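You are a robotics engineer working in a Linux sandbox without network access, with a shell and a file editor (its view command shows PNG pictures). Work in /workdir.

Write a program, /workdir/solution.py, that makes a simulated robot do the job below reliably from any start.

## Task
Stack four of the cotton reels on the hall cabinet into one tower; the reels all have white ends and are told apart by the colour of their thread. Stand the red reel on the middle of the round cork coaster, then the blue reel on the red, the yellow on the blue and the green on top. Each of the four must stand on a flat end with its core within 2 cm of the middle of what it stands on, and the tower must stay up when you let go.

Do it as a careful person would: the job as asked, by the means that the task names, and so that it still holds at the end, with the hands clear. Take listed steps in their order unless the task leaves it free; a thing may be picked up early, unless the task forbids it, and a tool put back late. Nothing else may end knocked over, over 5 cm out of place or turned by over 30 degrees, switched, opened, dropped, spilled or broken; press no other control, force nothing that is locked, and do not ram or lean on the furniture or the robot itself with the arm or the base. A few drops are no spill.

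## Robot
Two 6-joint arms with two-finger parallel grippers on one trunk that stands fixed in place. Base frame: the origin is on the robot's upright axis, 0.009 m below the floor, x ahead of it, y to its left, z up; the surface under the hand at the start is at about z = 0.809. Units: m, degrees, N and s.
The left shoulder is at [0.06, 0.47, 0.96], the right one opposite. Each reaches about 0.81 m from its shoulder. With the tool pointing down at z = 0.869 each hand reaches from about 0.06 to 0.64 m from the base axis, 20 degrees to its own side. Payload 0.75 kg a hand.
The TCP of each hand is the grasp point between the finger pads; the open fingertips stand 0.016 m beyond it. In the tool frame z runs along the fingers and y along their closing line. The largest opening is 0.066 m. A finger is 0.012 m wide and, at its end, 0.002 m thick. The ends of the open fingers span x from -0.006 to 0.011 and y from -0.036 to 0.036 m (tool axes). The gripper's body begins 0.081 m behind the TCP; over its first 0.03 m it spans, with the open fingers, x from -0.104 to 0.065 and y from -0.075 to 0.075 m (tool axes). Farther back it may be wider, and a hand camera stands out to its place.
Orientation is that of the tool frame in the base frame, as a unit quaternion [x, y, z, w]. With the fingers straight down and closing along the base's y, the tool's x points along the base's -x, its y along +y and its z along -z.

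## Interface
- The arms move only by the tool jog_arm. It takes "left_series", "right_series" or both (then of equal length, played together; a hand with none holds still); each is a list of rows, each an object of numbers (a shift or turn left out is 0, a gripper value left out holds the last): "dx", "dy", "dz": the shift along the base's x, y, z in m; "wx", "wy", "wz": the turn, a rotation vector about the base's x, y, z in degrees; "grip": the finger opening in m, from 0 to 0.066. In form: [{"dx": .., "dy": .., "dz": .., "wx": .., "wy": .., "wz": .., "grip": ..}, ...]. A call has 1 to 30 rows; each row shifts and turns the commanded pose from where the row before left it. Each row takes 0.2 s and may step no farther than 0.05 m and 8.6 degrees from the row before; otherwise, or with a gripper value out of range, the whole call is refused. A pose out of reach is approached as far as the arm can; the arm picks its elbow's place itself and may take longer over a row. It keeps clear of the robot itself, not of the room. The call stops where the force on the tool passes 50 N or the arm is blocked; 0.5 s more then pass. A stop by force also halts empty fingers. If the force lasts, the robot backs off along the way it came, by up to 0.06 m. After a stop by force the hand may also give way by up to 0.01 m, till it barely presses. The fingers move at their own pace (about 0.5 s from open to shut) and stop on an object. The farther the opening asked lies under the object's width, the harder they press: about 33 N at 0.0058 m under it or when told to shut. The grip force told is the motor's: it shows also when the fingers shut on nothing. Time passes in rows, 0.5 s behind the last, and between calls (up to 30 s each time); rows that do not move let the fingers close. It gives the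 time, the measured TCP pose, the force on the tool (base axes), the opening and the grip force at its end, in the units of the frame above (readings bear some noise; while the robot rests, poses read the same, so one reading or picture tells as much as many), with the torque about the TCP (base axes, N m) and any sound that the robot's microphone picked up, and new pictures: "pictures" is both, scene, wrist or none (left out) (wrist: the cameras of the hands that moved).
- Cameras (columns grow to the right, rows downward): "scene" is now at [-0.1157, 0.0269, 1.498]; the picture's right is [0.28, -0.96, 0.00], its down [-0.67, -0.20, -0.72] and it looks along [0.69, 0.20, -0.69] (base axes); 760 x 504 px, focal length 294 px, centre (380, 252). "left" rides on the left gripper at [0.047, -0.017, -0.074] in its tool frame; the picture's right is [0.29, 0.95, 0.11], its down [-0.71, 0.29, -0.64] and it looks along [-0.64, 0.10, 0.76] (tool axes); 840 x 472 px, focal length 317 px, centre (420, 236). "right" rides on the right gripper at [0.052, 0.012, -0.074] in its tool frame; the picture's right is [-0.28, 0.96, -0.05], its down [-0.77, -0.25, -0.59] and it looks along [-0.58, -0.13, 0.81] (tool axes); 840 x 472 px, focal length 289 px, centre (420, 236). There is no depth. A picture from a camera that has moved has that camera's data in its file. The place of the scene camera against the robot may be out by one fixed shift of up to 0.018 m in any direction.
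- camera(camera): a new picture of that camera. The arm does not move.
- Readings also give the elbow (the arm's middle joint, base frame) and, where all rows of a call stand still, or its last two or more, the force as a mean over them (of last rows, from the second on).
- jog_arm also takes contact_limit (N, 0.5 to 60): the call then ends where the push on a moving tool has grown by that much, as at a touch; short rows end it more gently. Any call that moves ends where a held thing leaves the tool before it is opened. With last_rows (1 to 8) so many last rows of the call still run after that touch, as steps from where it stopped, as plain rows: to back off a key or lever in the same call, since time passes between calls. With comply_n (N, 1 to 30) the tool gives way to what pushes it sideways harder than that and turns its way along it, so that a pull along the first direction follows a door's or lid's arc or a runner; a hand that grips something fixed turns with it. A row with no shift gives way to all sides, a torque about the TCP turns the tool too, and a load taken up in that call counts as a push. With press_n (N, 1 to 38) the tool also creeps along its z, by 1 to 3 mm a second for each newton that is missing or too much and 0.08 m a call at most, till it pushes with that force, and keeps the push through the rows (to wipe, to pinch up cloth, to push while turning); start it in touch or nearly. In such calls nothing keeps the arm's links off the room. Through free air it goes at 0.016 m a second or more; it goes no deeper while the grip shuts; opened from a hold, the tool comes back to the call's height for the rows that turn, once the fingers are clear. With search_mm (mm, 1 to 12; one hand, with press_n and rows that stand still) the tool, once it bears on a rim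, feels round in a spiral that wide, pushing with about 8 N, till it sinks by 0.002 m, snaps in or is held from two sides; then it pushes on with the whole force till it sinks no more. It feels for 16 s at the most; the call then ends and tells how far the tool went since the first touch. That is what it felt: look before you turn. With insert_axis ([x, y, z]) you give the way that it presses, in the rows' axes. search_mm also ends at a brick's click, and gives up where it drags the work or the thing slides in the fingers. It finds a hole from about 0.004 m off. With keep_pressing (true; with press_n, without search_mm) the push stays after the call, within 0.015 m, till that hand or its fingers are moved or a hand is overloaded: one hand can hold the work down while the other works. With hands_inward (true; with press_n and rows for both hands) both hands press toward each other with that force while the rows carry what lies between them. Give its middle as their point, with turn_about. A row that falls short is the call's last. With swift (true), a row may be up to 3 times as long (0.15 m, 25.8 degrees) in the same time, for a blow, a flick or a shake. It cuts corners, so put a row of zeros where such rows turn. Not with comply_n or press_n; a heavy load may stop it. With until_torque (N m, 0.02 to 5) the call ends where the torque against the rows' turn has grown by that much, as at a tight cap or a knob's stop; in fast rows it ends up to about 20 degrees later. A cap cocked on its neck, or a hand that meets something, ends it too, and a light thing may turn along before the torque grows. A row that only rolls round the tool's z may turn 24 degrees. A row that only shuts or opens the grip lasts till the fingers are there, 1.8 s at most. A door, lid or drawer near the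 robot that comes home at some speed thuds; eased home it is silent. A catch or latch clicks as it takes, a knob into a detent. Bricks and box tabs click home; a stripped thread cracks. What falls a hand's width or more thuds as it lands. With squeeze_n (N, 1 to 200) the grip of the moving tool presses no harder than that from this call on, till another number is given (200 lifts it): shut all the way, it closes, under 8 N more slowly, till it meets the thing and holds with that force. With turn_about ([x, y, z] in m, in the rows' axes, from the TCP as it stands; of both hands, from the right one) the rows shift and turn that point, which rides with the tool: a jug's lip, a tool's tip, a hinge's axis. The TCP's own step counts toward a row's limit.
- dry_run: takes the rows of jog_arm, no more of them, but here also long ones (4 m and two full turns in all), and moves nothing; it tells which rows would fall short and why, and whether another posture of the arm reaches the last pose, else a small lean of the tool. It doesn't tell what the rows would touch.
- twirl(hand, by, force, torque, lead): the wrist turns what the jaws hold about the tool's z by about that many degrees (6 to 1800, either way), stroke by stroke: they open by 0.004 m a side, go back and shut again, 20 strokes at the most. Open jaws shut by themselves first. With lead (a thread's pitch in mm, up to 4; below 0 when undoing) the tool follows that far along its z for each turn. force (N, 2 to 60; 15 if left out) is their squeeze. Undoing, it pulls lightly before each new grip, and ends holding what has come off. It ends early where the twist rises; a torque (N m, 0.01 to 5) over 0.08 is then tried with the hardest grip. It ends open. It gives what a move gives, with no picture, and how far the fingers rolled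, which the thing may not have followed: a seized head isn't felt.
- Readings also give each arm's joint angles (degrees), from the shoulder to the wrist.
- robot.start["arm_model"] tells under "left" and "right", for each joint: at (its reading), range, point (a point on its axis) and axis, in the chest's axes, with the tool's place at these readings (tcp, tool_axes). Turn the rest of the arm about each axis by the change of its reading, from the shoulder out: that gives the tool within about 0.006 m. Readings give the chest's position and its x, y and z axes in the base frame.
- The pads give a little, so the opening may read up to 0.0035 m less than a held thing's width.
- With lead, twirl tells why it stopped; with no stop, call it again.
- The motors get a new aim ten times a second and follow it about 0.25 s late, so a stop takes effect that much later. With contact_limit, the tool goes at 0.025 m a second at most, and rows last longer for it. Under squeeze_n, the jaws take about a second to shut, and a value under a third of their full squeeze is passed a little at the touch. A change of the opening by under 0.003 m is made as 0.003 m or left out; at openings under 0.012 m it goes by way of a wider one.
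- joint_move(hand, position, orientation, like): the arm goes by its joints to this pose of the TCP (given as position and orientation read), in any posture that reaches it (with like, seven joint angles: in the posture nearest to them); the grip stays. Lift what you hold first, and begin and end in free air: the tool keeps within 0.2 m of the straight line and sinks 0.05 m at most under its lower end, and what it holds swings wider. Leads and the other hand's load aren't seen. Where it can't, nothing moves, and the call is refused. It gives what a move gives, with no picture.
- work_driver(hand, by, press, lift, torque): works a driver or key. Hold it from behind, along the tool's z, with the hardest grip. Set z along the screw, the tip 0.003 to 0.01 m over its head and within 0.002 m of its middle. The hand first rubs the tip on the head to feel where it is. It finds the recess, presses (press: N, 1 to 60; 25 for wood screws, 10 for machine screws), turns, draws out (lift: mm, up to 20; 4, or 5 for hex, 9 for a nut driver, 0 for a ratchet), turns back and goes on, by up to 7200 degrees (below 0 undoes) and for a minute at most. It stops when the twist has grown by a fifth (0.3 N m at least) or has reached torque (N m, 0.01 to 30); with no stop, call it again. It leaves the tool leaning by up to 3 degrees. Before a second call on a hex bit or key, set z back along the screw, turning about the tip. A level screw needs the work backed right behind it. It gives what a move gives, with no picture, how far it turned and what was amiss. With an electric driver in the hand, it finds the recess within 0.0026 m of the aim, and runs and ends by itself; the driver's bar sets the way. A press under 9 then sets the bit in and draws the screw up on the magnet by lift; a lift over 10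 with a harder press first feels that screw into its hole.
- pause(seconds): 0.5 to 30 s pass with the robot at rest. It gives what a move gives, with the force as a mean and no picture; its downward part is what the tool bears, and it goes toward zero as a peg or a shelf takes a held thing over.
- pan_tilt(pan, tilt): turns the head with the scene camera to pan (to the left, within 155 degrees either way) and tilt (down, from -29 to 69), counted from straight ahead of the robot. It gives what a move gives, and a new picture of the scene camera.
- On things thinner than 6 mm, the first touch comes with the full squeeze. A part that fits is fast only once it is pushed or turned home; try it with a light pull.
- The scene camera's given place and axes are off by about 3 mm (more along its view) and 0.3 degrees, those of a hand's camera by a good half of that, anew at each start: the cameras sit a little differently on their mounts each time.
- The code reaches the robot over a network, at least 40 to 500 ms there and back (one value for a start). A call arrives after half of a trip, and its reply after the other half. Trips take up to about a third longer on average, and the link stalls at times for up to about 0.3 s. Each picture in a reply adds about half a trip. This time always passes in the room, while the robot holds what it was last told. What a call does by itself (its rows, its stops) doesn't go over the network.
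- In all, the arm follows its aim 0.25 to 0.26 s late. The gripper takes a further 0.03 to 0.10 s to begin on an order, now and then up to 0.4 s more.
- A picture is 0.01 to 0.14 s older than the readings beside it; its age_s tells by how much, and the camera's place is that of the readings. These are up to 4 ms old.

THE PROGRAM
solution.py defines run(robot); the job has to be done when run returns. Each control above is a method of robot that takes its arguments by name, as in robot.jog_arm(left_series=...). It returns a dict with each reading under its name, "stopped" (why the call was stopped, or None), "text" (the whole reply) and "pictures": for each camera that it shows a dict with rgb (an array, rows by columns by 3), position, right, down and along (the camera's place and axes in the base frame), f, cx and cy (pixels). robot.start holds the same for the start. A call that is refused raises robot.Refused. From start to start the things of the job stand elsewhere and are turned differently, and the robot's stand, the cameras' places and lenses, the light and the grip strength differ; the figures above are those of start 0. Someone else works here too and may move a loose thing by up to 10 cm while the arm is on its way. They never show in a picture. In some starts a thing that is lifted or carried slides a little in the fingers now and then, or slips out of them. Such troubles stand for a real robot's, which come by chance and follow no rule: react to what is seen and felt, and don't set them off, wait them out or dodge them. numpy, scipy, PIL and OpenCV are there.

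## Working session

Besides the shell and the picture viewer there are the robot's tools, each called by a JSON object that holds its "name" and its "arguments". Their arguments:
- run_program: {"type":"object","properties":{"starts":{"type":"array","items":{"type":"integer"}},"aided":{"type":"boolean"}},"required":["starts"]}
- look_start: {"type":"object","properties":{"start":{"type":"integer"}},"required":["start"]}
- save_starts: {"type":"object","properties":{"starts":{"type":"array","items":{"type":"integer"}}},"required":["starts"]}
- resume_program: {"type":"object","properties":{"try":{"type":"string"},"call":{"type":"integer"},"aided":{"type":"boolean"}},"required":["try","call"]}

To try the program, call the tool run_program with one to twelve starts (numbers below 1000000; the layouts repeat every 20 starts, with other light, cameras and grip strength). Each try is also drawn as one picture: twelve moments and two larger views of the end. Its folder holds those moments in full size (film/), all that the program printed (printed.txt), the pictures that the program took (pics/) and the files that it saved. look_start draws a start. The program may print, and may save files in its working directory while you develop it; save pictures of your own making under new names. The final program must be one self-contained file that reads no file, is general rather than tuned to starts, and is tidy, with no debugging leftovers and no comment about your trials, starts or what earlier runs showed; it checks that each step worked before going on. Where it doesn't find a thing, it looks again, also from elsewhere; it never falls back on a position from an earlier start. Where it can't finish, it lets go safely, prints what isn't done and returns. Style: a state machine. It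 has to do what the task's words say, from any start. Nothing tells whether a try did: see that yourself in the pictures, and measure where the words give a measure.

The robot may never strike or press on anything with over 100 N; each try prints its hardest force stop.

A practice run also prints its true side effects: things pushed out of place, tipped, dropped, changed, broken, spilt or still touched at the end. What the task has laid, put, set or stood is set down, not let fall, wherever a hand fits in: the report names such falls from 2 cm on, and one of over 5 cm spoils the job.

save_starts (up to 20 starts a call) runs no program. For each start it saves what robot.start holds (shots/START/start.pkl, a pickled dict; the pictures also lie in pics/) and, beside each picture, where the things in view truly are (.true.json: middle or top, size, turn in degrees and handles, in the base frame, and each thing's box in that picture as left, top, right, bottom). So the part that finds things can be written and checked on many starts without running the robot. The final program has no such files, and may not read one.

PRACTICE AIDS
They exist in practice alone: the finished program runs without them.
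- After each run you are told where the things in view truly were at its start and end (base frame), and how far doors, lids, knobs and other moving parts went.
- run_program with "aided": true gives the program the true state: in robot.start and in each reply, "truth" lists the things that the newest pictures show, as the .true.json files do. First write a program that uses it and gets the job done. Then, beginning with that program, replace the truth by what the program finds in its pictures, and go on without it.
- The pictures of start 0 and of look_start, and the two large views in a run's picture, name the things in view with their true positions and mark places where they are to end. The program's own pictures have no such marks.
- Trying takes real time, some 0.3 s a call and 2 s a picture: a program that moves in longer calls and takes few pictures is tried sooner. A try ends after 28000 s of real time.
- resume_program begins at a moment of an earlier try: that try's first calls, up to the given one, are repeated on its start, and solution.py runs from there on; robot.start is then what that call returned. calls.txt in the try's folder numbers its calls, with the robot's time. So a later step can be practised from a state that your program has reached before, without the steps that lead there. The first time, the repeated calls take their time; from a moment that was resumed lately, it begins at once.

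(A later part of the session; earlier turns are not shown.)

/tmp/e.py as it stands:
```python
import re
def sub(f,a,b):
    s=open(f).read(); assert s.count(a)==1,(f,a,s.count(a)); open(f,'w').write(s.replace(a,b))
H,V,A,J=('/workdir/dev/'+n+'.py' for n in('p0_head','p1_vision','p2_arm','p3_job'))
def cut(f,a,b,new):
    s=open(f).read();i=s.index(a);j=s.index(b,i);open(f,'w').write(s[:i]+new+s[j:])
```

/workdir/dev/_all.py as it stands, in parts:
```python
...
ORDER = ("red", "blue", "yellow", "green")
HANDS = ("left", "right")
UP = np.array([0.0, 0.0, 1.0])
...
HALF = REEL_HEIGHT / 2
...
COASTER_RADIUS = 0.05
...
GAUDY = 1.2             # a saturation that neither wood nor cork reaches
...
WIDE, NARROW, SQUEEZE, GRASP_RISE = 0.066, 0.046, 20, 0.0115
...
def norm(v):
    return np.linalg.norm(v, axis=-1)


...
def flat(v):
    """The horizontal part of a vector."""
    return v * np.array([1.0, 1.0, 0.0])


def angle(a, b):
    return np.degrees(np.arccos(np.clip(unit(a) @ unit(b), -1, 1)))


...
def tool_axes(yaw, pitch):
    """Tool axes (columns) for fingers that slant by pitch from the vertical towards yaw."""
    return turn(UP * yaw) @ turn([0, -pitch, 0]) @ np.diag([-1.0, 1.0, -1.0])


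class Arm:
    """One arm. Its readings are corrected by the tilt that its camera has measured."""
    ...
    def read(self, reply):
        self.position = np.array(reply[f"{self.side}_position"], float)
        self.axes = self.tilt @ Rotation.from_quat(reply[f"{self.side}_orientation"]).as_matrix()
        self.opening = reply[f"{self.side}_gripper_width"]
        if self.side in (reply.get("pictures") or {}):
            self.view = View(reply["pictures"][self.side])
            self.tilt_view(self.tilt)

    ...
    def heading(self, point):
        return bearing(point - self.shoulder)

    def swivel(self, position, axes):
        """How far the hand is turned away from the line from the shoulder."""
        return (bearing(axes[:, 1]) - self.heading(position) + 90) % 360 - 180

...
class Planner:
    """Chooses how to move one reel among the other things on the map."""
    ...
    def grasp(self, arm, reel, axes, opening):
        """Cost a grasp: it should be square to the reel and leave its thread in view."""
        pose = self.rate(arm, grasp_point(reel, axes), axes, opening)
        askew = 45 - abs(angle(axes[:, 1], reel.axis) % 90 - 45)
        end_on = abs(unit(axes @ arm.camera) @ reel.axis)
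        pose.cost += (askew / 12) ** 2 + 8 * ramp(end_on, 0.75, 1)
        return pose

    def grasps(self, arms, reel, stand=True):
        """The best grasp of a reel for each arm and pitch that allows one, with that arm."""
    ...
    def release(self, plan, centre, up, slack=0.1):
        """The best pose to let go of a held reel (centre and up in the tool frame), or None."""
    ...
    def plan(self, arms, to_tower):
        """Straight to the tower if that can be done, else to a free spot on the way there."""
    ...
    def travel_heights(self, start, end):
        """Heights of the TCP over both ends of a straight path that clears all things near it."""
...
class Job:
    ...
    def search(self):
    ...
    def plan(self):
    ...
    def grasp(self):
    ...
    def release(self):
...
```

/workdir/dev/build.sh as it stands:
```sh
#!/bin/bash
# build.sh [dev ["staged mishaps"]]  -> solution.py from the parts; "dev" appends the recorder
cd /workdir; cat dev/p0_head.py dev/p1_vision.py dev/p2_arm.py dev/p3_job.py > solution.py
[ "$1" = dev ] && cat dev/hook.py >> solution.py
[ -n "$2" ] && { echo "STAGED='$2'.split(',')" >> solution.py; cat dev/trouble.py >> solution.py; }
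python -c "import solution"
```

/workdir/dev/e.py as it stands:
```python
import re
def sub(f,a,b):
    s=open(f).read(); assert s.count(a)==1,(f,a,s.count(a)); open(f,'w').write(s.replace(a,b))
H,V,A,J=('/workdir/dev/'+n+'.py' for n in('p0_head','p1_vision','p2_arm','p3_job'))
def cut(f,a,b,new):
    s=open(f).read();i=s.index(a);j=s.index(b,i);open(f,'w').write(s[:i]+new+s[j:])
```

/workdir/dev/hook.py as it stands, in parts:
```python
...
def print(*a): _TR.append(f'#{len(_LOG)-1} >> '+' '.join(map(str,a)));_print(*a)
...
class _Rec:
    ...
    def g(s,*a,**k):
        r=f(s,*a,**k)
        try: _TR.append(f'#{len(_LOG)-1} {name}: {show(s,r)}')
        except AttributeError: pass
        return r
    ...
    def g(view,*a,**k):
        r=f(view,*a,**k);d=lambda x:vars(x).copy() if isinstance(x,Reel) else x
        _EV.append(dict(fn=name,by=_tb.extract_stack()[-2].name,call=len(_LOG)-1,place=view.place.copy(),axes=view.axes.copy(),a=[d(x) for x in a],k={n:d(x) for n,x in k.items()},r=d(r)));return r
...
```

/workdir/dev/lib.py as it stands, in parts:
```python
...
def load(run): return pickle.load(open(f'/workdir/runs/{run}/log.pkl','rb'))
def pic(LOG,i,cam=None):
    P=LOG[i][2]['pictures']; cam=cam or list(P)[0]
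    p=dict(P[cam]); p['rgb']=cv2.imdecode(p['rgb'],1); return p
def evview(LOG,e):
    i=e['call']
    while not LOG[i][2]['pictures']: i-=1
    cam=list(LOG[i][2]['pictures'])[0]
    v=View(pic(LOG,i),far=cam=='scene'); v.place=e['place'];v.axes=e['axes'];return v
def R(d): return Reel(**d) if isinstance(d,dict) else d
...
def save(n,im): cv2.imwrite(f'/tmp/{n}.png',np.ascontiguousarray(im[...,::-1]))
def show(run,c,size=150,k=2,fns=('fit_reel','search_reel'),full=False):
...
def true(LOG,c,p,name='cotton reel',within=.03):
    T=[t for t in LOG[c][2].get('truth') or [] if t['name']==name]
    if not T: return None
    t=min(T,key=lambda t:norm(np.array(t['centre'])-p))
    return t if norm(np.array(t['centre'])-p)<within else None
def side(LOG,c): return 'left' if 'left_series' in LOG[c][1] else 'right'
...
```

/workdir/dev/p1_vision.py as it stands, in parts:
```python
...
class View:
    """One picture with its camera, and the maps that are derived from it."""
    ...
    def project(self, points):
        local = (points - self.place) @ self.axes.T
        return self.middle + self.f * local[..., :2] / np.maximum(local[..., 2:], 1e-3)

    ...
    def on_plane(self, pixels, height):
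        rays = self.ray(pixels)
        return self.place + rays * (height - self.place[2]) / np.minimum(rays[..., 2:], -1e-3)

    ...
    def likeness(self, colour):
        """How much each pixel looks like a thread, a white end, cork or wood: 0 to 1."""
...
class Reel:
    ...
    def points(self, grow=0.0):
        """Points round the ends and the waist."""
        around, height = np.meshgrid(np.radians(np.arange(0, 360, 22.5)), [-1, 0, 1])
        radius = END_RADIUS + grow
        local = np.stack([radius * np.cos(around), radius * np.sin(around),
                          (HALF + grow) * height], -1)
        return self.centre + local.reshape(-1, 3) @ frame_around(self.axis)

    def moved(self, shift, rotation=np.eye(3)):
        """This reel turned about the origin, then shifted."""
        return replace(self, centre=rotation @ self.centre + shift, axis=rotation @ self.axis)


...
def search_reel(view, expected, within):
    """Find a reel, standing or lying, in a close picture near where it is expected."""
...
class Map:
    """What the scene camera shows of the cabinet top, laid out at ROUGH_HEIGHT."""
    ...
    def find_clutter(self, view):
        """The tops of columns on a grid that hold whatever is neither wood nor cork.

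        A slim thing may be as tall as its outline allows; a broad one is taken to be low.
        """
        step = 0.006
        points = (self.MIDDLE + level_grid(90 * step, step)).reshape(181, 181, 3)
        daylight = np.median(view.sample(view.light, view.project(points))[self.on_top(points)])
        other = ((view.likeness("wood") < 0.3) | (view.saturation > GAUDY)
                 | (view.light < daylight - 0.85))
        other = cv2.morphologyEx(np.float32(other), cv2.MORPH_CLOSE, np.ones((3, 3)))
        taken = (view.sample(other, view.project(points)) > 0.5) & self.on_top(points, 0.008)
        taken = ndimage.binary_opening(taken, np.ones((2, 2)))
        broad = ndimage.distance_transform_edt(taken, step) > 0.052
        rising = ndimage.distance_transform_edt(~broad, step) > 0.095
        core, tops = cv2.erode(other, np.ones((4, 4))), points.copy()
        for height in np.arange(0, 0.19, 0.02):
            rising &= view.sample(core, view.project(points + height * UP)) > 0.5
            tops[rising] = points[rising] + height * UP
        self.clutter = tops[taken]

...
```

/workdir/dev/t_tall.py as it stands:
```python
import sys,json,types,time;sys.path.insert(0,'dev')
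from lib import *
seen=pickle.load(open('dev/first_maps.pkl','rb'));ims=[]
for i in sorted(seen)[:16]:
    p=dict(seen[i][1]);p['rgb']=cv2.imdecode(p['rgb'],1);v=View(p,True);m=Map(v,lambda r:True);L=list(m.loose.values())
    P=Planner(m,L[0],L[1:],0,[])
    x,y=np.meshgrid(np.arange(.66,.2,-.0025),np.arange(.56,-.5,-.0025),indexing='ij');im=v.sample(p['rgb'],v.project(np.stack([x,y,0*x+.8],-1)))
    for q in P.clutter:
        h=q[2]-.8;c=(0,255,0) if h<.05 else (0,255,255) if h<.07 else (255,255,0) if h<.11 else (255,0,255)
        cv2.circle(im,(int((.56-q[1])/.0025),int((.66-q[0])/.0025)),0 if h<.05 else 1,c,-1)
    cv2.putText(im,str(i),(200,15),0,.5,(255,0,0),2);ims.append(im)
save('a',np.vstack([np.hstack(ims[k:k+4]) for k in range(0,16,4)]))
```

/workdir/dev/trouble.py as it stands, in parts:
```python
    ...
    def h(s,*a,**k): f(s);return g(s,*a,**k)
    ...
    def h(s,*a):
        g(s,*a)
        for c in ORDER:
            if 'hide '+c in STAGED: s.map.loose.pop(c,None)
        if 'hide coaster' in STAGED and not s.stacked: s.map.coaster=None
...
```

View /tmp/a.png

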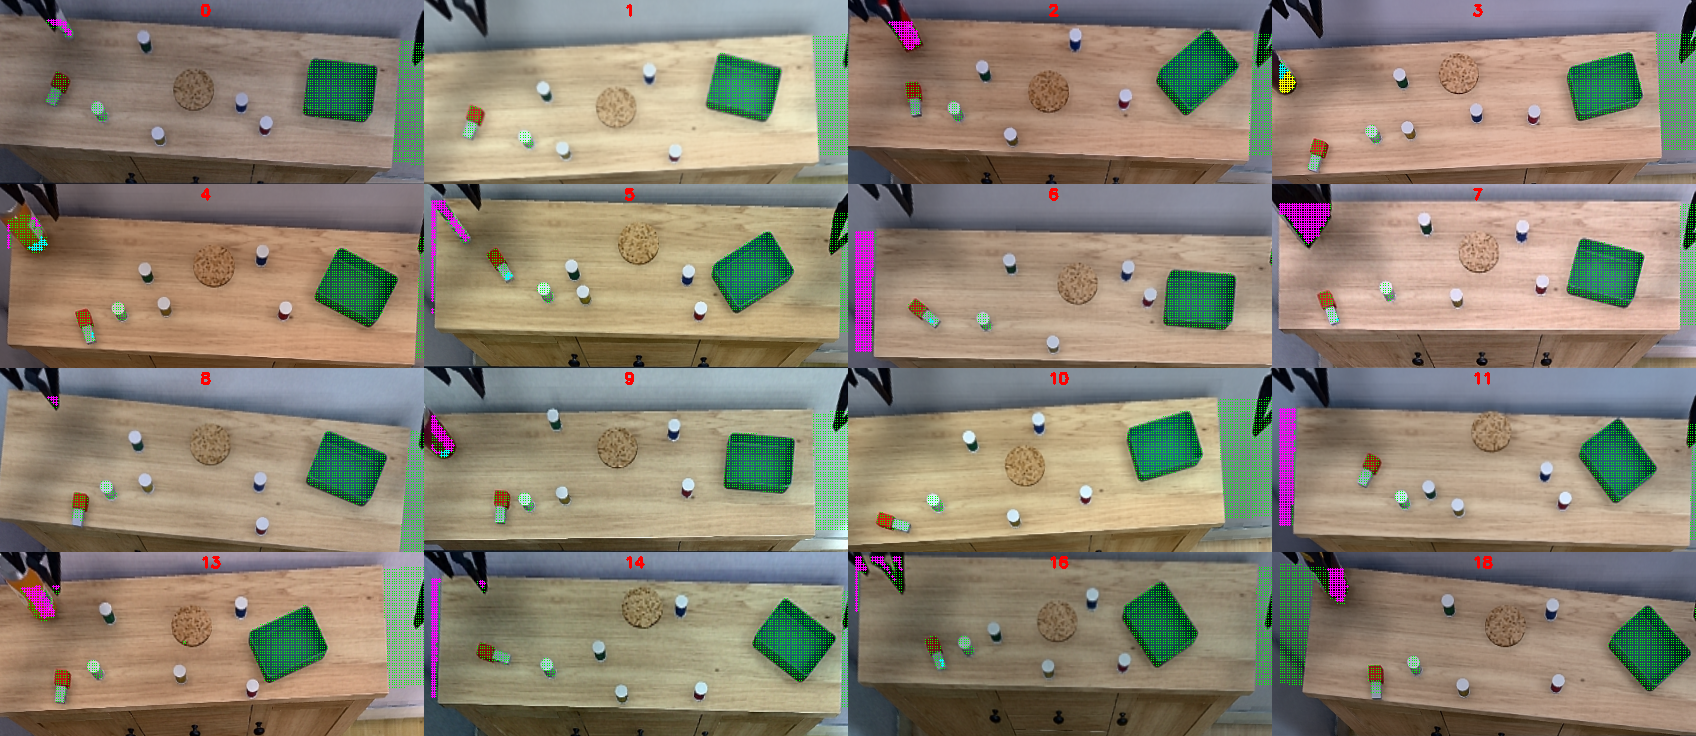

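```bash
cd /workdir && cat > /tmp/ed13.py <<'E'
from e import *
sub(V,'''cv2.MORPH_CLOSE, np.ones((3, 3)))''','''cv2.MORPH_CLOSE, np.ones((5, 5)))''')
sub(V,'''        taken = ndimage.binary_opening(taken, np.ones((2, 2)))
''','''        taken = ndimage.binary_opening(taken, np.ones((2, 2)))
        if self.coaster is not None:
            taken &= norm(points - self.coaster) > COASTER_RADIUS + step    # cork has dark specks
''')
E
cd /tmp && python ed13.py && cd /workdir && python dev/t_tall.py && cat > dev/t_replan.py <<'E'
import sys,json,types,time,re;sys.path.insert(0,'dev')
from lib import *
def yp(arm,p): return '%+d%s(%.1f)'%(round(arm.swivel(p.position,p.axes)),'n' if p.opening<WIDE else '',p.cost)
for r in sum((runs(p) for p in sys.argv[1:]),[]):
    LOG,EV=load(r);s=dict(LOG[0][2]);s['pictures']={k:pic(LOG,0,k) for k in HANDS};arms=[Arm(types.SimpleNamespace(start=s),h) for h in HANDS]
    tr=open(f'runs/{r}/trace.txt').read();out=[];t0=time.time()
    for c in [c for c,l in enumerate(LOG) if l[0]=='pan_tilt'][:4]:
        m=Map(View(pic(LOG,c),True),lambda r:True);k=len(m.tower);o=re.search(rf'#{c} plan: SIGHT \w+ (\w)\w+ pitch (\d+) swivel (\S+) open \S+ cost (\S+)',tr)
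        if not o or ORDER[k] not in m.loose: continue
        re_=m.loose[ORDER[k]];P=Planner(m,re_,[x for x in m.tower+list(m.loose.values()) if x is not re_],k,[]);p=P.plan(arms,True)
        if p is None: out.append('NONE');continue
        q=P.release(p,(re_.centre-p.grasp.position)@p.grasp.axes,UP@p.grasp.axes);h=P.travel_heights(p.grasp.position,q.position+[-.03,0,.05])
        out.append(f"{o[1]}{o[2]} {o[3]}({o[4]}) > {p.arm.side[0]}{'' if p.to_tower else 'RELAY'}{angle(p.grasp.axes[:,2],-UP):.0f} {yp(p.arm,p.grasp)} {yp(p.arm,q)} h{100*h[0]-80:.0f},{100*h[1]-80:.0f}")
    print(r[9:],' | '.join(out),'%.0fs'%(time.time()-t0),flush=True)
E
(OMP_NUM_THREADS=1 timeout 500 python dev/t_replan.py '011*' > /tmp/r0.txt 2>&1 &); OMP_NUM_THREADS=1 timeout 500 python dev/t_replan.py '021*' 017_start313 022_start310 015_start356; sleep 10; cat /tmp/r0.txt
```

```text
400 r30 -30(0.4) > r30 -30(0.4) +0(0.2) h8,9 | l30 -0(0.0) > l30 +0(0.0) +0(0.3) h8,12 | r35 0(0.3) > r35 +0(0.4) +0(0.6) h9,15 | l30 -15(0.5) > l30 -15(0.5) +0(0.3) h13,18 9s
401 l25 0(0.0) > l25 +0(0.0) +0(0.0) h6,9 | l25 -0(0.0) > l25 +0(0.0) +0(0.3) h9,12 | l30 60(1.5) > l30 +75(2.3) +0(0.3) h9,15 | l25 15(0.3) > l30 +45(0.8) +0(0.3) h12,18 10s
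402 r25 0(0.1) > r25 +0(0.0) +0(0.0) h7,9 | r35 0(1.1) > r35 +0(1.1) +0(0.5) h8,12 | r30 0(0.0) > r30 +0(0.0) +0(0.3) h9,15 | l25 0(0.2) > l25 +0(0.0) +0(0.3) h13,18 8s
403 l30 0(0.0) > l30 +0(0.0) +0(0.0) h8,9 | l30 0(0.0) > l30 +0(0.0) +0(0.3) h8,12 | l30 45(1.0) > l30 +60(1.5) +0(0.3) h9,15 | l25 0(0.0) > l25 +0(0.0) +0(0.3) h13,18 10s
404 l30 0(0.0) > l30 +0(0.0) +0(0.0) h8,9 | r30 0(0.0) > r30 +0(0.0) +0(0.3) h8,12 | l25 0(0.2) > l25 +30(0.4) +0(0.3) h9,15 | l25 0(0.4) > l25 +0(0.0) +0(0.3) h12,18 9s
405 l30 0(0.0) > l30 +0(0.0) +0(0.0) h9,9 | l30 0(0.3) > l30 +0(0.2) +0(0.3) h9,12 | l25 30(0.7) > l25 +30(0.4) +0(0.3) h9,15 | l30 -30(1.3) > l25 -15(0.1) +0(0.8) h11,18 10s
406 l40 0(2.6) > l40 +0(2.6) +30(1.1) h9,9 | r30 0(0.3) > r30 +0(0.0) +0(0.3) h8,12 | r30 0(0.0) > r30 +0(0.0) +0(0.3) h8,15 | l25 0(0.0) > l25 +0(0.0) +0(0.3) h12,18 9s
407 l35 0(0.3) > l35 +0(0.3) +0(0.3) h9,9 | r35 0(0.3) > r35 +0(0.3) +0(0.6) h9,12 | l25 0(0.0) > l25 +0(0.0) +0(0.3) h10,15 | l30 0(0.0) > l30 +0(0.0) +0(0.3) h13,18 8s
408 l30 0(0.0) > l30 +0(0.0) +0(0.0) h8,9 | l30 0(0.0) > l30 +0(0.0) +0(0.3) h6,12 | l25 -30(0.9) > l25 -30(0.4) +0(0.3) h9,15 | l25 0(0.0) > l25 +0(0.0) +0(0.3) h12,18 9s
409 l30 0(0.0) > l30 +0(0.0) +0(0.0) h7,9 | l35 0(0.6) > r35 +0(0.3) +0(1.0) h7,12 | l30 45(1.0) > l30 +45(0.8) +0(0.3) h9,15 | l40 30(3.2) > l40 +30(3.3) +0(0.9) h13,18 9s
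313 l40 -15(3.6) > l35 -15n(3.5) +0(0.5) h9,12 9s
310 l30 0(0.0) > l30 +0(0.0) +0(0.0) h6,9 | l30 63(1.6) > rRELAY30 -64(1.7) -5(0.0) h8,9 | l25 -30(0.4) > l30 -45(0.8) +0(0.0) h7,9 12s
356 l35 0(0.8) > l35 +0(0.3) +0(0.3) h9,9 3s
104 r25 -15(0.1) > r25 -15(0.1) +0(0.0) h8,9 | r30 0(0.0) > r30 +0(0.0) +0(0.3) h8,12 | l25 0(0.2) > l25 +0(0.1) +0(0.3) h9,15 | l25 0(0.3) > l25 +0(0.0) +0(0.3) h12,18 8s
125 l30 0(0.0) > l30 +0(0.0) +0(0.0) h9,9 | l30 0(0.2) > l35 +0(0.3) +0(0.5) h9,12 | l30 30(0.7) > l30 +30(0.5) +0(0.3) h8,15 | l30 -15(0.8) > l30 -30(0.6) +0(0.4) h11,18 9s
146 r20 45(3.8) > r30 -90n(5.5) +0(0.0) h9,9 | r25 15(0.1) > r25 +0(0.0) +0(0.3) h8,12 | r30 0(0.0) > r30 +0(0.0) +0(0.3) h8,15 | l30 -0(0.0) > l25 +0(0.0) +0(0.3) h12,18 9s
167 l35 0(0.3) > l35 +0(0.3) +0(0.3) h9,9 | r35 0(0.3) > r35 +0(0.3) +0(0.6) h8,12 | l25 0(0.0) > l25 +0(0.0) +0(0.3) h10,15 | l30 0(0.0) > l30 +0(0.0) +0(0.3) h14,18 9s
188 l30 -0(0.0) > l30 +0(0.0) +0(0.0) h8,9 | l30 0(0.0) > l30 +0(0.0) +0(0.3) h6,12 | l25 -30(0.8) > l25 -30(0.4) +0(0.3) h9,15 | l25 0(0.0) > l25 +0(0.0) +0(0.3) h12,18 9s
20 r30 -15(0.1) > r30 -30(0.4) +0(0.3) h8,9 | r30 0(0.0) > l30 +0(0.0) +0(0.3) h8,12 | r35 0(0.3) > r35 +0(0.4) +0(0.6) h9,15 | l30 -15(0.3) > l30 -15(0.4) +0(0.3) h13,18 8s
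211 r35 -30(0.6) > l40 +15(1.0) +0(0.7) h8,9 | l40 0(0.7) > l40 +0(0.7) +15(1.3) h7,12 | r40 0(0.8) > r40 -15(0.8) -30(1.8) h8,15 | r45 0(1.6) > r40 +0(1.0) -15(2.3) h9,18 8s
234 l30 0(0.0) > l30 +0(0.0) +0(0.0) h6,9 | r35 0(0.3) > r35 +0(0.3) +0(0.6) h9,12 | l30 -15(0.1) > l30 -30(0.4) +0(0.4) h7,15 | l35 15(0.4) > l30 +15(0.2) +0(1.2) h12,18 8s
258 r25 0(0.1) > r25 -15(0.2) +0(0.0) h6,9 | r30 0(0.0) > r30 +0(0.0) +0(0.3) h8,12 | r30 0(0.0) > r30 +0(0.0) +0(0.3) h7,15 | l35 0(0.3) > l35 +0(0.3) +0(0.5) h13,18 8s
41 l30 -0(0.0) > l30 +0(0.0) +0(0.0) h6,9 | r30 0(0.0) > r30 +0(0.0) +0(0.3) h9,12 | l30 60(1.5) > l30 +60(1.5) +0(0.3) h8,15 | l25 15(0.2) > l25 -30(0.4) +0(0.3) h12,18 7s
62 r30 -15(0.1) > r25 +0(0.0) +0(0.3) h7,9 | r35 0(0.7) > r35 +0(0.7) +0(0.5) h8,12 | r30 0(0.0) > l25 +30(0.4) +0(0.3) h9,15 | l25 15(0.2) > l25 +0(0.0) +0(0.3) h13,18 7s
83 l30 0(0.0) > l30 +0(0.0) +0(0.0) h8,9 | l30 -0(0.0) > l30 +0(0.0) +0(0.3) h8,12 | l30 45(1.1) > l30 +60(1.5) +0(0.3) h9,15 | l25 0(0.0) > l25 +0(0.0) +0(0.3) h13,18 9s
```

View /tmp/a.png

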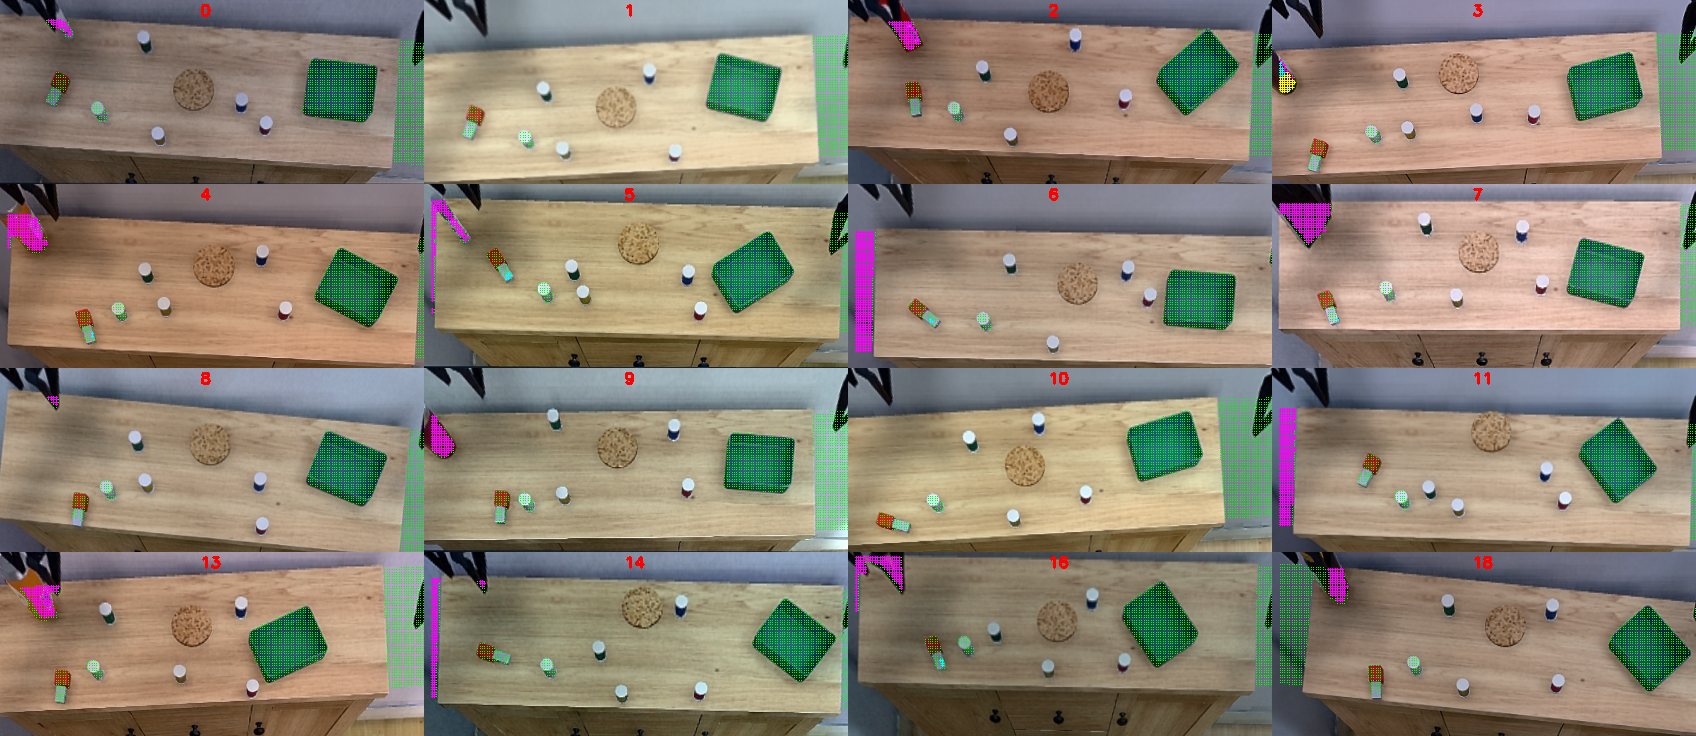

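```bash
cd /workdir && cat > /tmp/ed14.py <<'E'
from e import *
sub(V,'''        other = ((view.likeness("wood") < 0.3) | (view.saturation > GAUDY)
                 | (view.light < daylight - 0.85))
        other = cv2.morphologyEx(np.float32(other), cv2.MORPH_CLOSE, np.ones((5, 5)))
''','''        other = np.float32((view.likeness("wood") < 0.3) | (view.saturation > GAUDY)
                           | (view.light < daylight - 0.85))
''')
sub(V,'''        core, tops = cv2.erode(other, np.ones((4, 4))), points.copy()
''','''        core = cv2.erode(cv2.dilate(other, np.ones((5, 5))), np.ones((8, 8)))
        tops = points.copy()
''')
E
cd /tmp && python ed14.py && cd /workdir && python dev/t_replan.py 011_start146 021_start406 && python - <<'E'
import sys,types;sys.path.insert(0,'dev')
from lib import *
LOG,EV=load('024_start313');s=dict(LOG[0][2]);s['pictures']={k:pic(LOG,0,k) for k in HANDS};arms=[Arm(types.SimpleNamespace(start=s),h) for h in HANDS]
m=Map(View(pic(LOG,4),True),lambda r:True);g=m.loose['green'];P=Planner(m,g,[r for r in m.loose.values() if r is not g],0,[])
print('old grasp now costs',P.grasp(arms[0],g,tool_axes(arms[0].heading(g.centre)-60,45),WIDE).cost)
for a,p in P.grasps(arms,g): print(a.side,round(angle(p.axes[:,2],-UP)),round(a.swivel(p.position,p.axes)),round(p.cost,1))
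for c in (195,203):
    e=[e for e in EV if e['call']==c and e['fn']=='search_reel'][0];print(search_reel(evview(LOG,e),R(e['a'][0]),.12))
E
dev/build.sh dev "hem green,stale red,late blue,belief yellow"
```

```text
146 r20 45(3.8) > r30 -90n(5.5) +0(0.0) h9,9 | r25 15(0.1) > r25 +0(0.0) +0(0.3) h8,12 | r30 0(0.0) > r30 +0(0.0) +0(0.3) h8,15 | l30 -0(0.0) > l25 +0(0.0) +0(0.3) h12,18 8s
406 l40 0(2.6) > l40 +0(2.6) +30(1.1) h9,9 | r30 0(0.3) > r30 +0(0.0) +0(0.3) h8,12 | r30 0(0.0) > r30 +0(0.0) +0(0.3) h8,15 | l25 0(0.0) > l25 +0(0.0) +0(0.3) h12,18 8s
old grasp now costs 10.91448979593825
left 15 0 0.9
left 20 0 0.3
left 25 0 0.0
left 30 30 0.4
left 35 45 1.1
left 40 45 1.9
left 45 60 2.9
left 50 60 3.9
Reel(colour='green', centre=array([0.5892, 0.096 , 0.8112]), axis=array([0.0147, 0.0041, 0.9999]), score=np.float64(0.4433063507808186), sharpness=np.float64(2.0245411238869124))
Reel(colour='green', centre=array([0.5907, 0.0964, 0.8107]), axis=array([0.0003, 0.0068, 1.    ]), score=np.float64(0.37490914048790014), sharpness=np.float64(1.6735406634966499))
```

```bash
cd /workdir && grep -n "^STAGED" solution.py && grep -c "np.ones((8, 8))" solution.py && ls runs | tail -4
```

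```text
1469:STAGED='hem green,stale red,late blue,belief yellow'.split(',')
1
023_start317
024_start304
024_start307
024_start313
```

{"name": "run_program", "arguments": {"starts": [313,312,146], "aided": true}}

```text
start 313: the program ran to its end; ended at 882 s after 377 calls; force stops 0; side effects: none; picture: runs/025_start313/film.png
truly, at the start (base frame, m): cotton reel middle [0.314, -0.064, 0.821], turned 47.0 degrees; coaster middle [0.478, 0.086, 0.809], turned 154.0 degrees; cotton reel middle [0.511, -0.036, 0.821], turned 80.0 degrees; cotton reel middle [0.348, 0.111, 0.821], turned 74.0 degrees; cotton reel middle [0.495, 0.289, 0.821], turned -105.0 degrees; key bowl middle [0.42, -0.149, 0.821], turned 115.0 degrees; cotton reel middle [0.358, 0.317, 0.821], turned 93.0 degrees; meter key middle [0.321, 0.404, 0.815], turned 84.0 degrees; ginger beer can middle [0.519, 0.452, 0.863], turned 36.0 degrees; top hall cabinet drawer middle [0.392, 0.098, 0.642], slid to 0.0 (shut 0.0, open 0.208)
truly, at the end (base frame, m): cotton reel middle [0.478, 0.084, 0.827], turned 69.0 degrees; coaster middle [0.478, 0.086, 0.809], turned 154.0 degrees; cotton reel middle [0.479, 0.083, 0.857], turned 88.0 degrees; cotton reel middle [0.482, 0.081, 0.887], turned 88.0 degrees; cotton reel middle [0.484, 0.078, 0.917], turned 160.0 degrees; cotton reel middle [0.358, 0.317, 0.821], turned 93.0 degrees; meter key middle [0.321, 0.404, 0.815], turned 84.0 degrees; ginger beer can middle [0.519, 0.452, 0.863], turned 36.0 degrees; key bowl middle [0.42, -0.149, 0.821], turned 115.0 degrees; room thermostat dial middle [0.614, -0.341, 1.336], turned to 60.0 degrees (shut 0.0, open 240.0)
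truly, parts that move: top hall cabinet drawer slides from 0 (shut) to 208 (open) mm: 0 at the start, 0 to 0 on the way, 0 at the end; room thermostat dial turns from 0 (shut) to 240 (open) degrees: 60 at the start, 60 to 60 on the way, 60 at the end; right hall cabinet door turns from 0 (shut) to 108 (open) degrees: 0 at the start, 0 to 0 on the way, 0 at the end; middle hall cabinet drawer slides from 0 (shut) to 208 (open) mm: 0 at the start, 0 to 0 on the way, 0 at the end
SIGHT: the red reel has moved
The red reel stands, 1 mm from the middle.
GRASP: the blue reel is no longer seen where it was
The blue reel stands, 3 mm from the middle.
The yellow reel stands, 2 mm from the middle.
MAKE_ROOM: no clear way to move the green reel
MAKE_ROOM: no clear way to move the green reel
MAKE_ROOM: no clear way to move the green reel
MAKE_ROOM: no clear way to move the green reel
MAKE_ROOM: no clear way to move the green reel
The blue reel stands, 2 mm from the middle.
The yellow reel stands, 4 mm from the middle.
The green reel stands, 6 mm from the middle.
Done: the tower stands on the coaster, red, blue, yellow, green.

start 312: the program ran to its end; ended at 744 s after 309 calls; force stops 0; side effects: none; picture: runs/025_start312/film.png
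truly, at the start (base frame, m): cotton reel middle [0.311, -0.142, 0.811], turned -164.0 degrees; coaster middle [0.443, 0.036, 0.799], turned -61.0 degrees; cotton reel middle [0.453, -0.093, 0.811], turned 5.0 degrees; cotton reel middle [0.338, 0.166, 0.811], turned -99.0 degrees; cotton reel middle [0.442, 0.24, 0.811], turned 24.0 degrees; cotton reel middle [0.35, 0.257, 0.811], turned 87.0 degrees; key bowl middle [0.436, -0.244, 0.811], turned 65.0 degrees; meter key middle [0.427, 0.372, 0.805], turned 159.0 degrees; ale can middle [0.522, 0.429, 0.854], turned -66.0 degrees; top hall cabinet drawer middle [0.36, 0.036, 0.632], slid to 0.0 (shut 0.0, open 0.208)
truly, at the end (base frame, m): cotton reel middle [0.444, 0.038, 0.817], turned -144.0 degrees; coaster middle [0.444, 0.036, 0.799], turned -61.0 degrees; cotton reel middle [0.442, 0.035, 0.847], turned -16.0 degrees; cotton reel middle [0.44, 0.036, 0.877], turned -65.0 degrees; cotton reel middle [0.438, 0.036, 0.907], turned -66.0 degrees; cotton reel middle [0.35, 0.257, 0.811], turned 87.0 degrees; meter key middle [0.427, 0.372, 0.805], turned 159.0 degrees; ale can middle [0.522, 0.429, 0.854], turned -66.0 degrees; key bowl middle [0.436, -0.244, 0.811], turned 65.0 degrees; room thermostat dial middle [0.532, -0.424, 1.326], turned to 60.0 degrees (shut 0.0, open 240.0)
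truly, parts that move: top hall cabinet drawer slides from 0 (shut) to 208 (open) mm: 0 at the start, 0 to 0 on the way, 0 at the end; room thermostat dial turns from 0 (shut) to 240 (open) degrees: 60 at the start, 60 to 60 on the way, 60 at the end; left hall cabinet door turns from 0 (shut) to 108 (open) degrees: 0 at the start, 0 to 0 on the way, 0 at the end; right hall cabinet door turns from 0 (shut) to 108 (open) degrees: 0 at the start, 0 to 0 on the way, 0 at the end
SIGHT: the red reel has moved
The red reel stands, 1 mm from the middle.
GRASP: the blue reel is no longer seen where it was
The blue reel stands, 2 mm from the middle.
The yellow reel stands, 5 mm from the middle.
SIGHT: the green reel is not where the map has it
SIGHT: the green reel is not where the map has it
The blue reel stands, 2 mm from the middle.
The yellow reel stands, 1 mm from the middle.
The green reel stands, 2 mm from the middle.
Done: the tower stands on the coaster, red, blue, yellow, green.

start 146: the program ran to its end; ended at 710 s after 300 calls; force stops 0; side effects: none; picture: runs/025_start146/film.png
truly, at the start (base frame, m): cotton reel middle [0.368, -0.173, 0.818], turned -137.0 degrees; coaster middle [0.411, 0.0, 0.806], turned -88.0 degrees; cotton reel middle [0.433, -0.12, 0.818], turned -135.0 degrees; cotton reel middle [0.252, 0.059, 0.818], turned 129.0 degrees; cotton reel middle [0.447, 0.164, 0.818], turned -153.0 degrees; cotton reel middle [0.307, 0.225, 0.818], turned 89.0 degrees; key bowl middle [0.363, -0.295, 0.818], turned 86.0 degrees; meter key middle [0.329, 0.373, 0.812], turned 142.0 degrees; top hall cabinet drawer middle [0.327, 0.005, 0.638], slid to 0.0 (shut 0.0, open 0.208)
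truly, at the end (base frame, m): cotton reel middle [0.411, 0.0, 0.824], turned -173.0 degrees; coaster middle [0.412, 0.0, 0.806], turned -88.0 degrees; cotton reel middle [0.413, 0.003, 0.854], turned -144.0 degrees; cotton reel middle [0.412, 0.004, 0.884], turned 129.0 degrees; cotton reel middle [0.411, 0.004, 0.914], turned -169.0 degrees; key bowl middle [0.363, -0.295, 0.818], turned 86.0 degrees; meter key middle [0.329, 0.373, 0.812], turned 142.0 degrees; cotton reel middle [0.307, 0.225, 0.818], turned 89.0 degrees; room thermostat dial middle [0.519, -0.447, 1.333], turned to 60.0 degrees (shut 0.0, open 240.0)
truly, parts that move: top hall cabinet drawer slides from 0 (shut) to 208 (open) mm: 0 at the start, 0 to 0 on the way, 0 at the end; room thermostat dial turns from 0 (shut) to 240 (open) degrees: 60 at the start, 60 to 60 on the way, 60 at the end; right hall cabinet door turns from 0 (shut) to 108 (open) degrees: 0 at the start, 0 to 0 on the way, 0 at the end; middle hall cabinet drawer slides from 0 (shut) to 208 (open) mm: 0 at the start, 0 to 0 on the way, 0 at the end
MAKE_ROOM: no clear way to move the red reel
The red reel stands, 1 mm from the middle.
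GRASP: the blue reel is no longer seen where it was
The blue reel stands, 3 mm from the middle.
The yellow reel stands, 2 mm from the middle.
The blue reel stands, 5 mm from the middle.
The yellow reel stands, 2 mm from the middle.
The green reel stands, 1 mm from the middle.
Done: the tower stands on the coaster, red, blue, yellow, green.
```

```bash
cd /workdir && grep -v "see_" runs/025_start313/trace.txt | sed -n '/yellow reel stands/,$p' | grep -E "draw_map|>>|plan:|sight:|search" | cut -c1-170 | head -42; grep -B5 -A6 "no clear" runs/025_start146/trace.txt | cut -c1-200
```

```text
#134 >> The yellow reel stands, 2 mm from the middle.
#138 draw_map: coaster [472.4 81.5 806.0] tower [0.72, 0.57, 0.77] 
#138 search: SURVEY
#141 draw_map: coaster [472.5 82.0 806.0] tower [0.72, 0.62, 0.77] 
#141 search: SURVEY
#144 draw_map: coaster [472.1 81.2 806.0] tower [0.7, 0.59, 0.66] 
#145 search: PLAN
#145 >> MAKE_ROOM: no clear way to move the green reel
#151 draw_map: coaster [472.4 81.4 806.0] tower [0.73, 0.57, 0.8] 
#151 search: SURVEY
#154 draw_map: coaster [472.5 81.8 806.0] tower [0.71, 0.64, 0.77] 
#154 search: SURVEY
#157 draw_map: coaster [472.6 81.0 806.0] tower [0.69, 0.66, 0.73] 
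#158 search: PLAN
#158 >> MAKE_ROOM: no clear way to move the green reel
#164 draw_map: coaster [472.4 81.7 806.0] tower [0.68, 0.55, 0.81] 
#164 search: SURVEY
#167 draw_map: coaster [473.0 81.8 806.0] tower [0.71, 0.61, 0.79] 
#167 search: SURVEY
#170 draw_map: coaster [472.3 80.9 806.0] tower [0.69, 0.64, 0.64] 
#171 search: PLAN
#171 >> MAKE_ROOM: no clear way to move the green reel
#177 draw_map: coaster [472.6 81.8 806.0] tower [0.68, 0.63, 0.8] 
#177 search: SURVEY
#180 draw_map: coaster [473.2 81.8 806.0] tower [0.73, 0.63, 0.81] 
#180 search: SURVEY
#183 draw_map: coaster [472.4 81.0 806.0] tower [0.72, 0.65, 0.76] 
#184 search: PLAN
#184 >> MAKE_ROOM: no clear way to move the green reel
#190 draw_map: coaster [472.8 81.7 806.0] tower [0.71, 0.62, 0.81] 
#190 search: SURVEY
#193 draw_map: coaster [472.8 82.3 806.0] tower [0.7, 0.61, 0.71] 
#193 search: SURVEY
#196 draw_map: coaster [472.2 81.1 806.0] tower [0.69, 0.64, 0.66] 
#197 search: PLAN
#197 >> MAKE_ROOM: no clear way to move the green reel
#203 draw_map: coaster [472.3 81.7 806.0] tower [0.71, 0.6, 0.8] 
#203 search: SURVEY
#206 draw_map: coaster [472.9 81.9 806.0] tower [0.73, 0.65, 0.8] 
#206 search: SURVEY
#209 draw_map: coaster [472.3 81.3 806.0] tower [0.7, 0.6, 0.71] 
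#217 search: PLAN
#25 release: WITHDRAW
#29 draw_map: coaster [407.8 -12.6 806.0] tower [] red [365.5 -186.7 815.0] s0.74 lean 0.0; blue [431.5 -134.1 815.0] s0.72 lean 0.0; yellow [250.3 46.8 815.0] s0.68 lean 0.0; green [519.9 -19.9 815.0
***** hemmed
#29 ***** staged stale red
shift [11.2 -60.5 0.0]
#29 >> MAKE_ROOM: no clear way to move the red reel
#31 recover: WITHDRAW
#34 draw_map: coaster [407.8 -12.7 806.0] tower [] red [365.4 -186.6 815.0] s0.74 lean 0.0; blue [431.5 -134.1 815.0] s0.71 lean 0.0; yellow [250.3 46.8 815.0] s0.68 lean 0.0; green [519.9 -19.9 815.0
#34 plan: SIGHT red right pitch 20 swivel 45 open 0.066 cost 3.1 tower True stand True
#36 sight: PLAN red [372.0 -173.3 813.7] s0.71 lean 0.0 offset [6.7 13.3 -1.3] tilt 3.8 err [4.0 -0.3 -4.3] tilt 0
#36 plan: SIGHT red right pitch 20 swivel 45 open 0.066 cost 3.1 tower True stand True
#37 sight: GRASP red [371.3 -173.6 814.9] s0.70 lean 0.0 offset [5.9 13.0 -0.1] tilt 3.8 err [3.3 -0.6 -3.1] tilt 0
```

```bash
cd /workdir && python - <<'E'
import sys,types;sys.path.insert(0,'dev')
from lib import *
import re
for r in runs('02[3-5]*')+runs('01[6-9]*'):
    if 'search: PLAN' not in open(f'runs/{r}/trace.txt').read(): continue
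    LOG,EV=load(r)
    for e in EV:
        if e['by']=='sweep' and e['fn']=='search_reel' and e['r']:
            v=evview(LOG,e);q=R(e['r']);ex=R(e['a'][0]);t=true(LOG,e['call'],q.centre,within=.06)
            if t is None: print(r,e['call'],'false %.2f'%q.score);continue
            print(r,e['call'],side(LOG,e['call']),'s%.2f lean %.0f'%(q.score,angle(q.axis,UP)),'offset',np.round(1e3*(ex.centre-Map.MIDDLE-HALF*UP)),'err',np.round(1e3*(q.centre-t['centre'])),'plane',np.round(1e3*(v.on_plane(v.project(q.centre),ex.centre[2])-t['centre'])))
LOG,EV=load('025_start313');s=dict(LOG[0][2]);s['pictures']={k:pic(LOG,0,k) for k in HANDS};arms=[Arm(types.SimpleNamespace(start=s),h) for h in HANDS]
m=Map(View(pic(LOG,144),True),lambda r:True);e=[e for e in EV if e['by']=='sweep' and e['call']==145][0];g=R(e['r']).moved(-(R(e['a'][0]).centre-Map.MIDDLE-HALF*UP))
P=Planner(m,g,[],3,[]);print(g,m.back-g.centre@m.to_wall);print(P.clutter[norm(flat(P.clutter-g.centre))<.1])
E
```

```text
023_start309 127 left s0.45 lean 4 offset [24. -7. -1.] err [  2. -19.  -7.] plane [ -5. -13.   3.]
023_start309 128 left s0.47 lean 7 offset [24. -7. -1.] err [ 34. -18.  -5.] plane [ 24. -16.   3.]
023_start309 129 left s0.47 lean 6 offset [24. -7. -1.] err [13. -9. -3.] plane [ 9. -8.  3.]
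023_start309 133 right s0.63 lean 4 offset [11. -8. -7.] err [ 49. -11.  -9.] plane [ 42. -19.  -3.]
023_start317 150 left s0.52 lean 4 offset [15.  2.  5.] err [-13. -13. -11.] plane [-22.  -3.  -0.]
023_start317 156 right s0.65 lean 6 offset [0. 0. 0.] err [29. 19. -1.] plane [33. 24. -5.]
024_start304 134 left s0.53 lean 2 offset [-0. 12.  7.] err [ 0. -3. -9.] plane [-6.  4. -1.]
024_start304 140 right s0.58 lean 3 offset [-0. 15.  6.] err [-27.  15. -10.] plane [-32.   5.  -2.]
024_start307 136 left s0.55 lean 5 offset [-10.  -3.   3.] err [ 10.  -1. -12.] plane [-3. 10.  1.]
024_start307 137 left s0.43 lean 3 offset [-10.  -3.   3.] err [ 4.  9. -9.] plane [-10.  12.   1.]
024_start307 142 right s0.65 lean 1 offset [-19.   3.   1.] err [ -7.  13. -13.] plane [-18.  -1.  -1.]
025_start313 145 false 0.57
025_start313 158 false 0.59
025_start313 171 false 0.58
025_start313 184 false 0.58
025_start313 197 false 0.60
025_start313 210 false 0.50
025_start313 212 left s0.42 lean 7 offset [10.  4.  8.] err [  5.  17. -15.] plane [-12.  18.   2.]
025_start313 213 left s0.41 lean 9 offset [10.  4.  8.] err [-4. 21. -9.] plane [-14.  16.   2.]
025_start313 216 right s0.64 lean 4 offset [0. 0. 0.] err [ 12.  11. -14.] plane [ 3.  0. -6.]
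017_start301 78 left s0.43 lean 3 offset [ 3. -5.  0.] err [-5.  0. 10.] plane [-3.  3.  3.]
017_start301 81 left s0.62 lean 3 offset [ 3. -5.  0.] err [-2.  3.  7.] plane [-1.  6.  3.]
017_start305 78 left s0.64 lean 1 offset [-14.  -0.   4.] err [ 1.  4. -4.] plane [ 1.  4. -4.]
017_start309 178 left s0.56 lean 2 offset [ 13. -10. -16.] err [ 9. 10. -2.] plane [ 14.  14. -12.]
017_start311 140 left s0.55 lean 4 offset [-10.  -9.   5.] err [-13. -14.   7.] plane [-13. -14.   8.]
017_start311 142 left s0.55 lean 3 offset [-10.  -9.   5.] err [-7. -9.  7.] plane [-7. -9.  8.]
017_start311 143 left s0.57 lean 2 offset [-10.  -9.   5.] err [-11. -15.   2.] plane [-13. -17.   8.]
017_start313 80 left s0.52 lean 3 offset [14.  8. 11.] err [-4.  8. -5.] plane [-10.   8.   5.]
017_start313 82 left s0.45 lean 4 offset [14.  8. 11.] err [-9.  1.  6.] plane [-9.  1.  5.]
017_start313 83 left s0.52 lean 4 offset [14.  8. 11.] err [-11.  11.  -2.] plane [-15.   7.   5.]
017_start313 86 right s0.74 lean 2 offset [0. 0. 0.] err [ 9.  5. -5.] plane [10.  6. -6.]
017_start313 103 left s0.51 lean 4 offset [14.  8. 11.] err [-3. 10. -4.] plane [-8. 10.  5.]
017_start313 105 left s0.44 lean 3 offset [14.  8. 11.] err [-8.  3.  5.] plane [-8.  3.  5.]
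017_start313 106 left s0.52 lean 4 offset [14.  8. 11.] err [-10.  12.   0.] plane [-13.   9.   5.]
017_start313 109 right s0.75 lean 3 offset [0. 0. 0.] err [ 9.  5. -5.] plane [10.  6. -6.]
Reel(colour='green', centre=array([ 0.463 , -0.1075,  0.8106]), axis=array([ 0.8864,  0.4567, -0.0749]), score=np.float64(0.5704670939749235), sharpness=np.float64(0.794805558333121)) 0.14809606811708942
[[ 0.442 -0.204  0.8  ]
 [ 0.448 -0.204  0.8  ]
 [ 0.454 -0.204  0.8  ]
 ...
 [ 0.448 -0.066  0.8  ]
 [ 0.454 -0.066  0.8  ]
 [ 0.46  -0.066  0.8  ]]
```

```bash
cd /workdir && python - <<'E'
import sys,types;sys.path.insert(0,'dev')
from lib import *
out=[]
for r in runs('02[1-5]*')+runs('01[167]*'):
    LOG,EV=load(r)
    for e in EV:
        if e['by'] in('sweep','sight') and e['fn']=='search_reel' and e['r']:
            q=R(e['r']);t=true(LOG,e['call'],q.centre,within=.06) if LOG[0][2].get('truth') else 1
            out.append((round(float(q.sharpness),2),round(float(q.score),2),t is not None,e['by'],q.colour,r,e['call']))
out.sort();print(len(out))
for o in out[:20]: print(o)
print([o for o in out if not o[2]][6:])
save('a',show('025_start313',145,full=True))
E
```

```text
459
(0.71, 0.5, False, 'sweep', 'green', '025_start313', 210)
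(0.77, 0.58, False, 'sweep', 'green', '025_start313', 171)
(0.79, 0.57, False, 'sweep', 'green', '025_start313', 145)
(0.84, 0.58, False, 'sweep', 'green', '025_start313', 184)
(0.84, 0.6, False, 'sweep', 'green', '025_start313', 197)
(0.85, 0.59, False, 'sweep', 'green', '025_start313', 158)
(1.17, 0.35, False, 'sight', 'green', '024_start313', 205)
(1.35, 0.56, True, 'sight', 'red', '024_start304', 30)
(1.48, 0.34, False, 'sight', 'green', '024_start313', 208)
(1.52, 0.33, False, 'sight', 'red', '022_start314', 36)
(1.59, 0.55, True, 'sweep', 'yellow', '017_start311', 142)
(1.66, 0.49, False, 'sight', 'green', '024_start313', 203)
(1.72, 0.35, False, 'sight', 'red', '022_start314', 34)
(1.72, 0.43, False, 'sweep', 'red', '022_start314', 48)
(1.85, 0.41, False, 'sight', 'red', '022_start314', 31)
(1.86, 0.41, False, 'sight', 'red', '022_start314', 23)
(1.92, 0.47, False, 'sight', 'green', '024_start313', 195)
(1.98, 0.5, False, 'sweep', 'red', '022_start314', 50)
(2.07, 0.52, True, 'sweep', 'yellow', '017_start313', 80)
(2.14, 0.51, True, 'sweep', 'yellow', '017_start313', 103)
[(1.17, 0.35, False, 'sight', 'green', '024_start313', 205), (1.48, 0.34, False, 'sight', 'green', '024_start313', 208), (1.52, 0.33, False, 'sight', 'red', '022_start314', 36), (1.66, 0.49, False, 'sight', 'green', '024_start313', 203), (1.72, 0.35, False, 'sight', 'red', '022_start314', 34), (1.72, 0.43, False, 'sweep', 'red', '022_start314', 48), (1.85, 0.41, False, 'sight', 'red', '022_start314', 31), (1.86, 0.41, False, 'sight', 'red', '022_start314', 23), (1.92, 0.47, False, 'sight', 'green', '024_start313', 195), (1.98, 0.5, False, 'sweep', 'red', '022_start314', 50), (2.16, 0.49, False, 'sweep', 'red', '022_start314', 52), (2.97, 0.63, False, 'sight', 'blue', '016_start340', 132), (3.22,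 0.88, False, 'sight', 'red', '022_start319', 81)]
```

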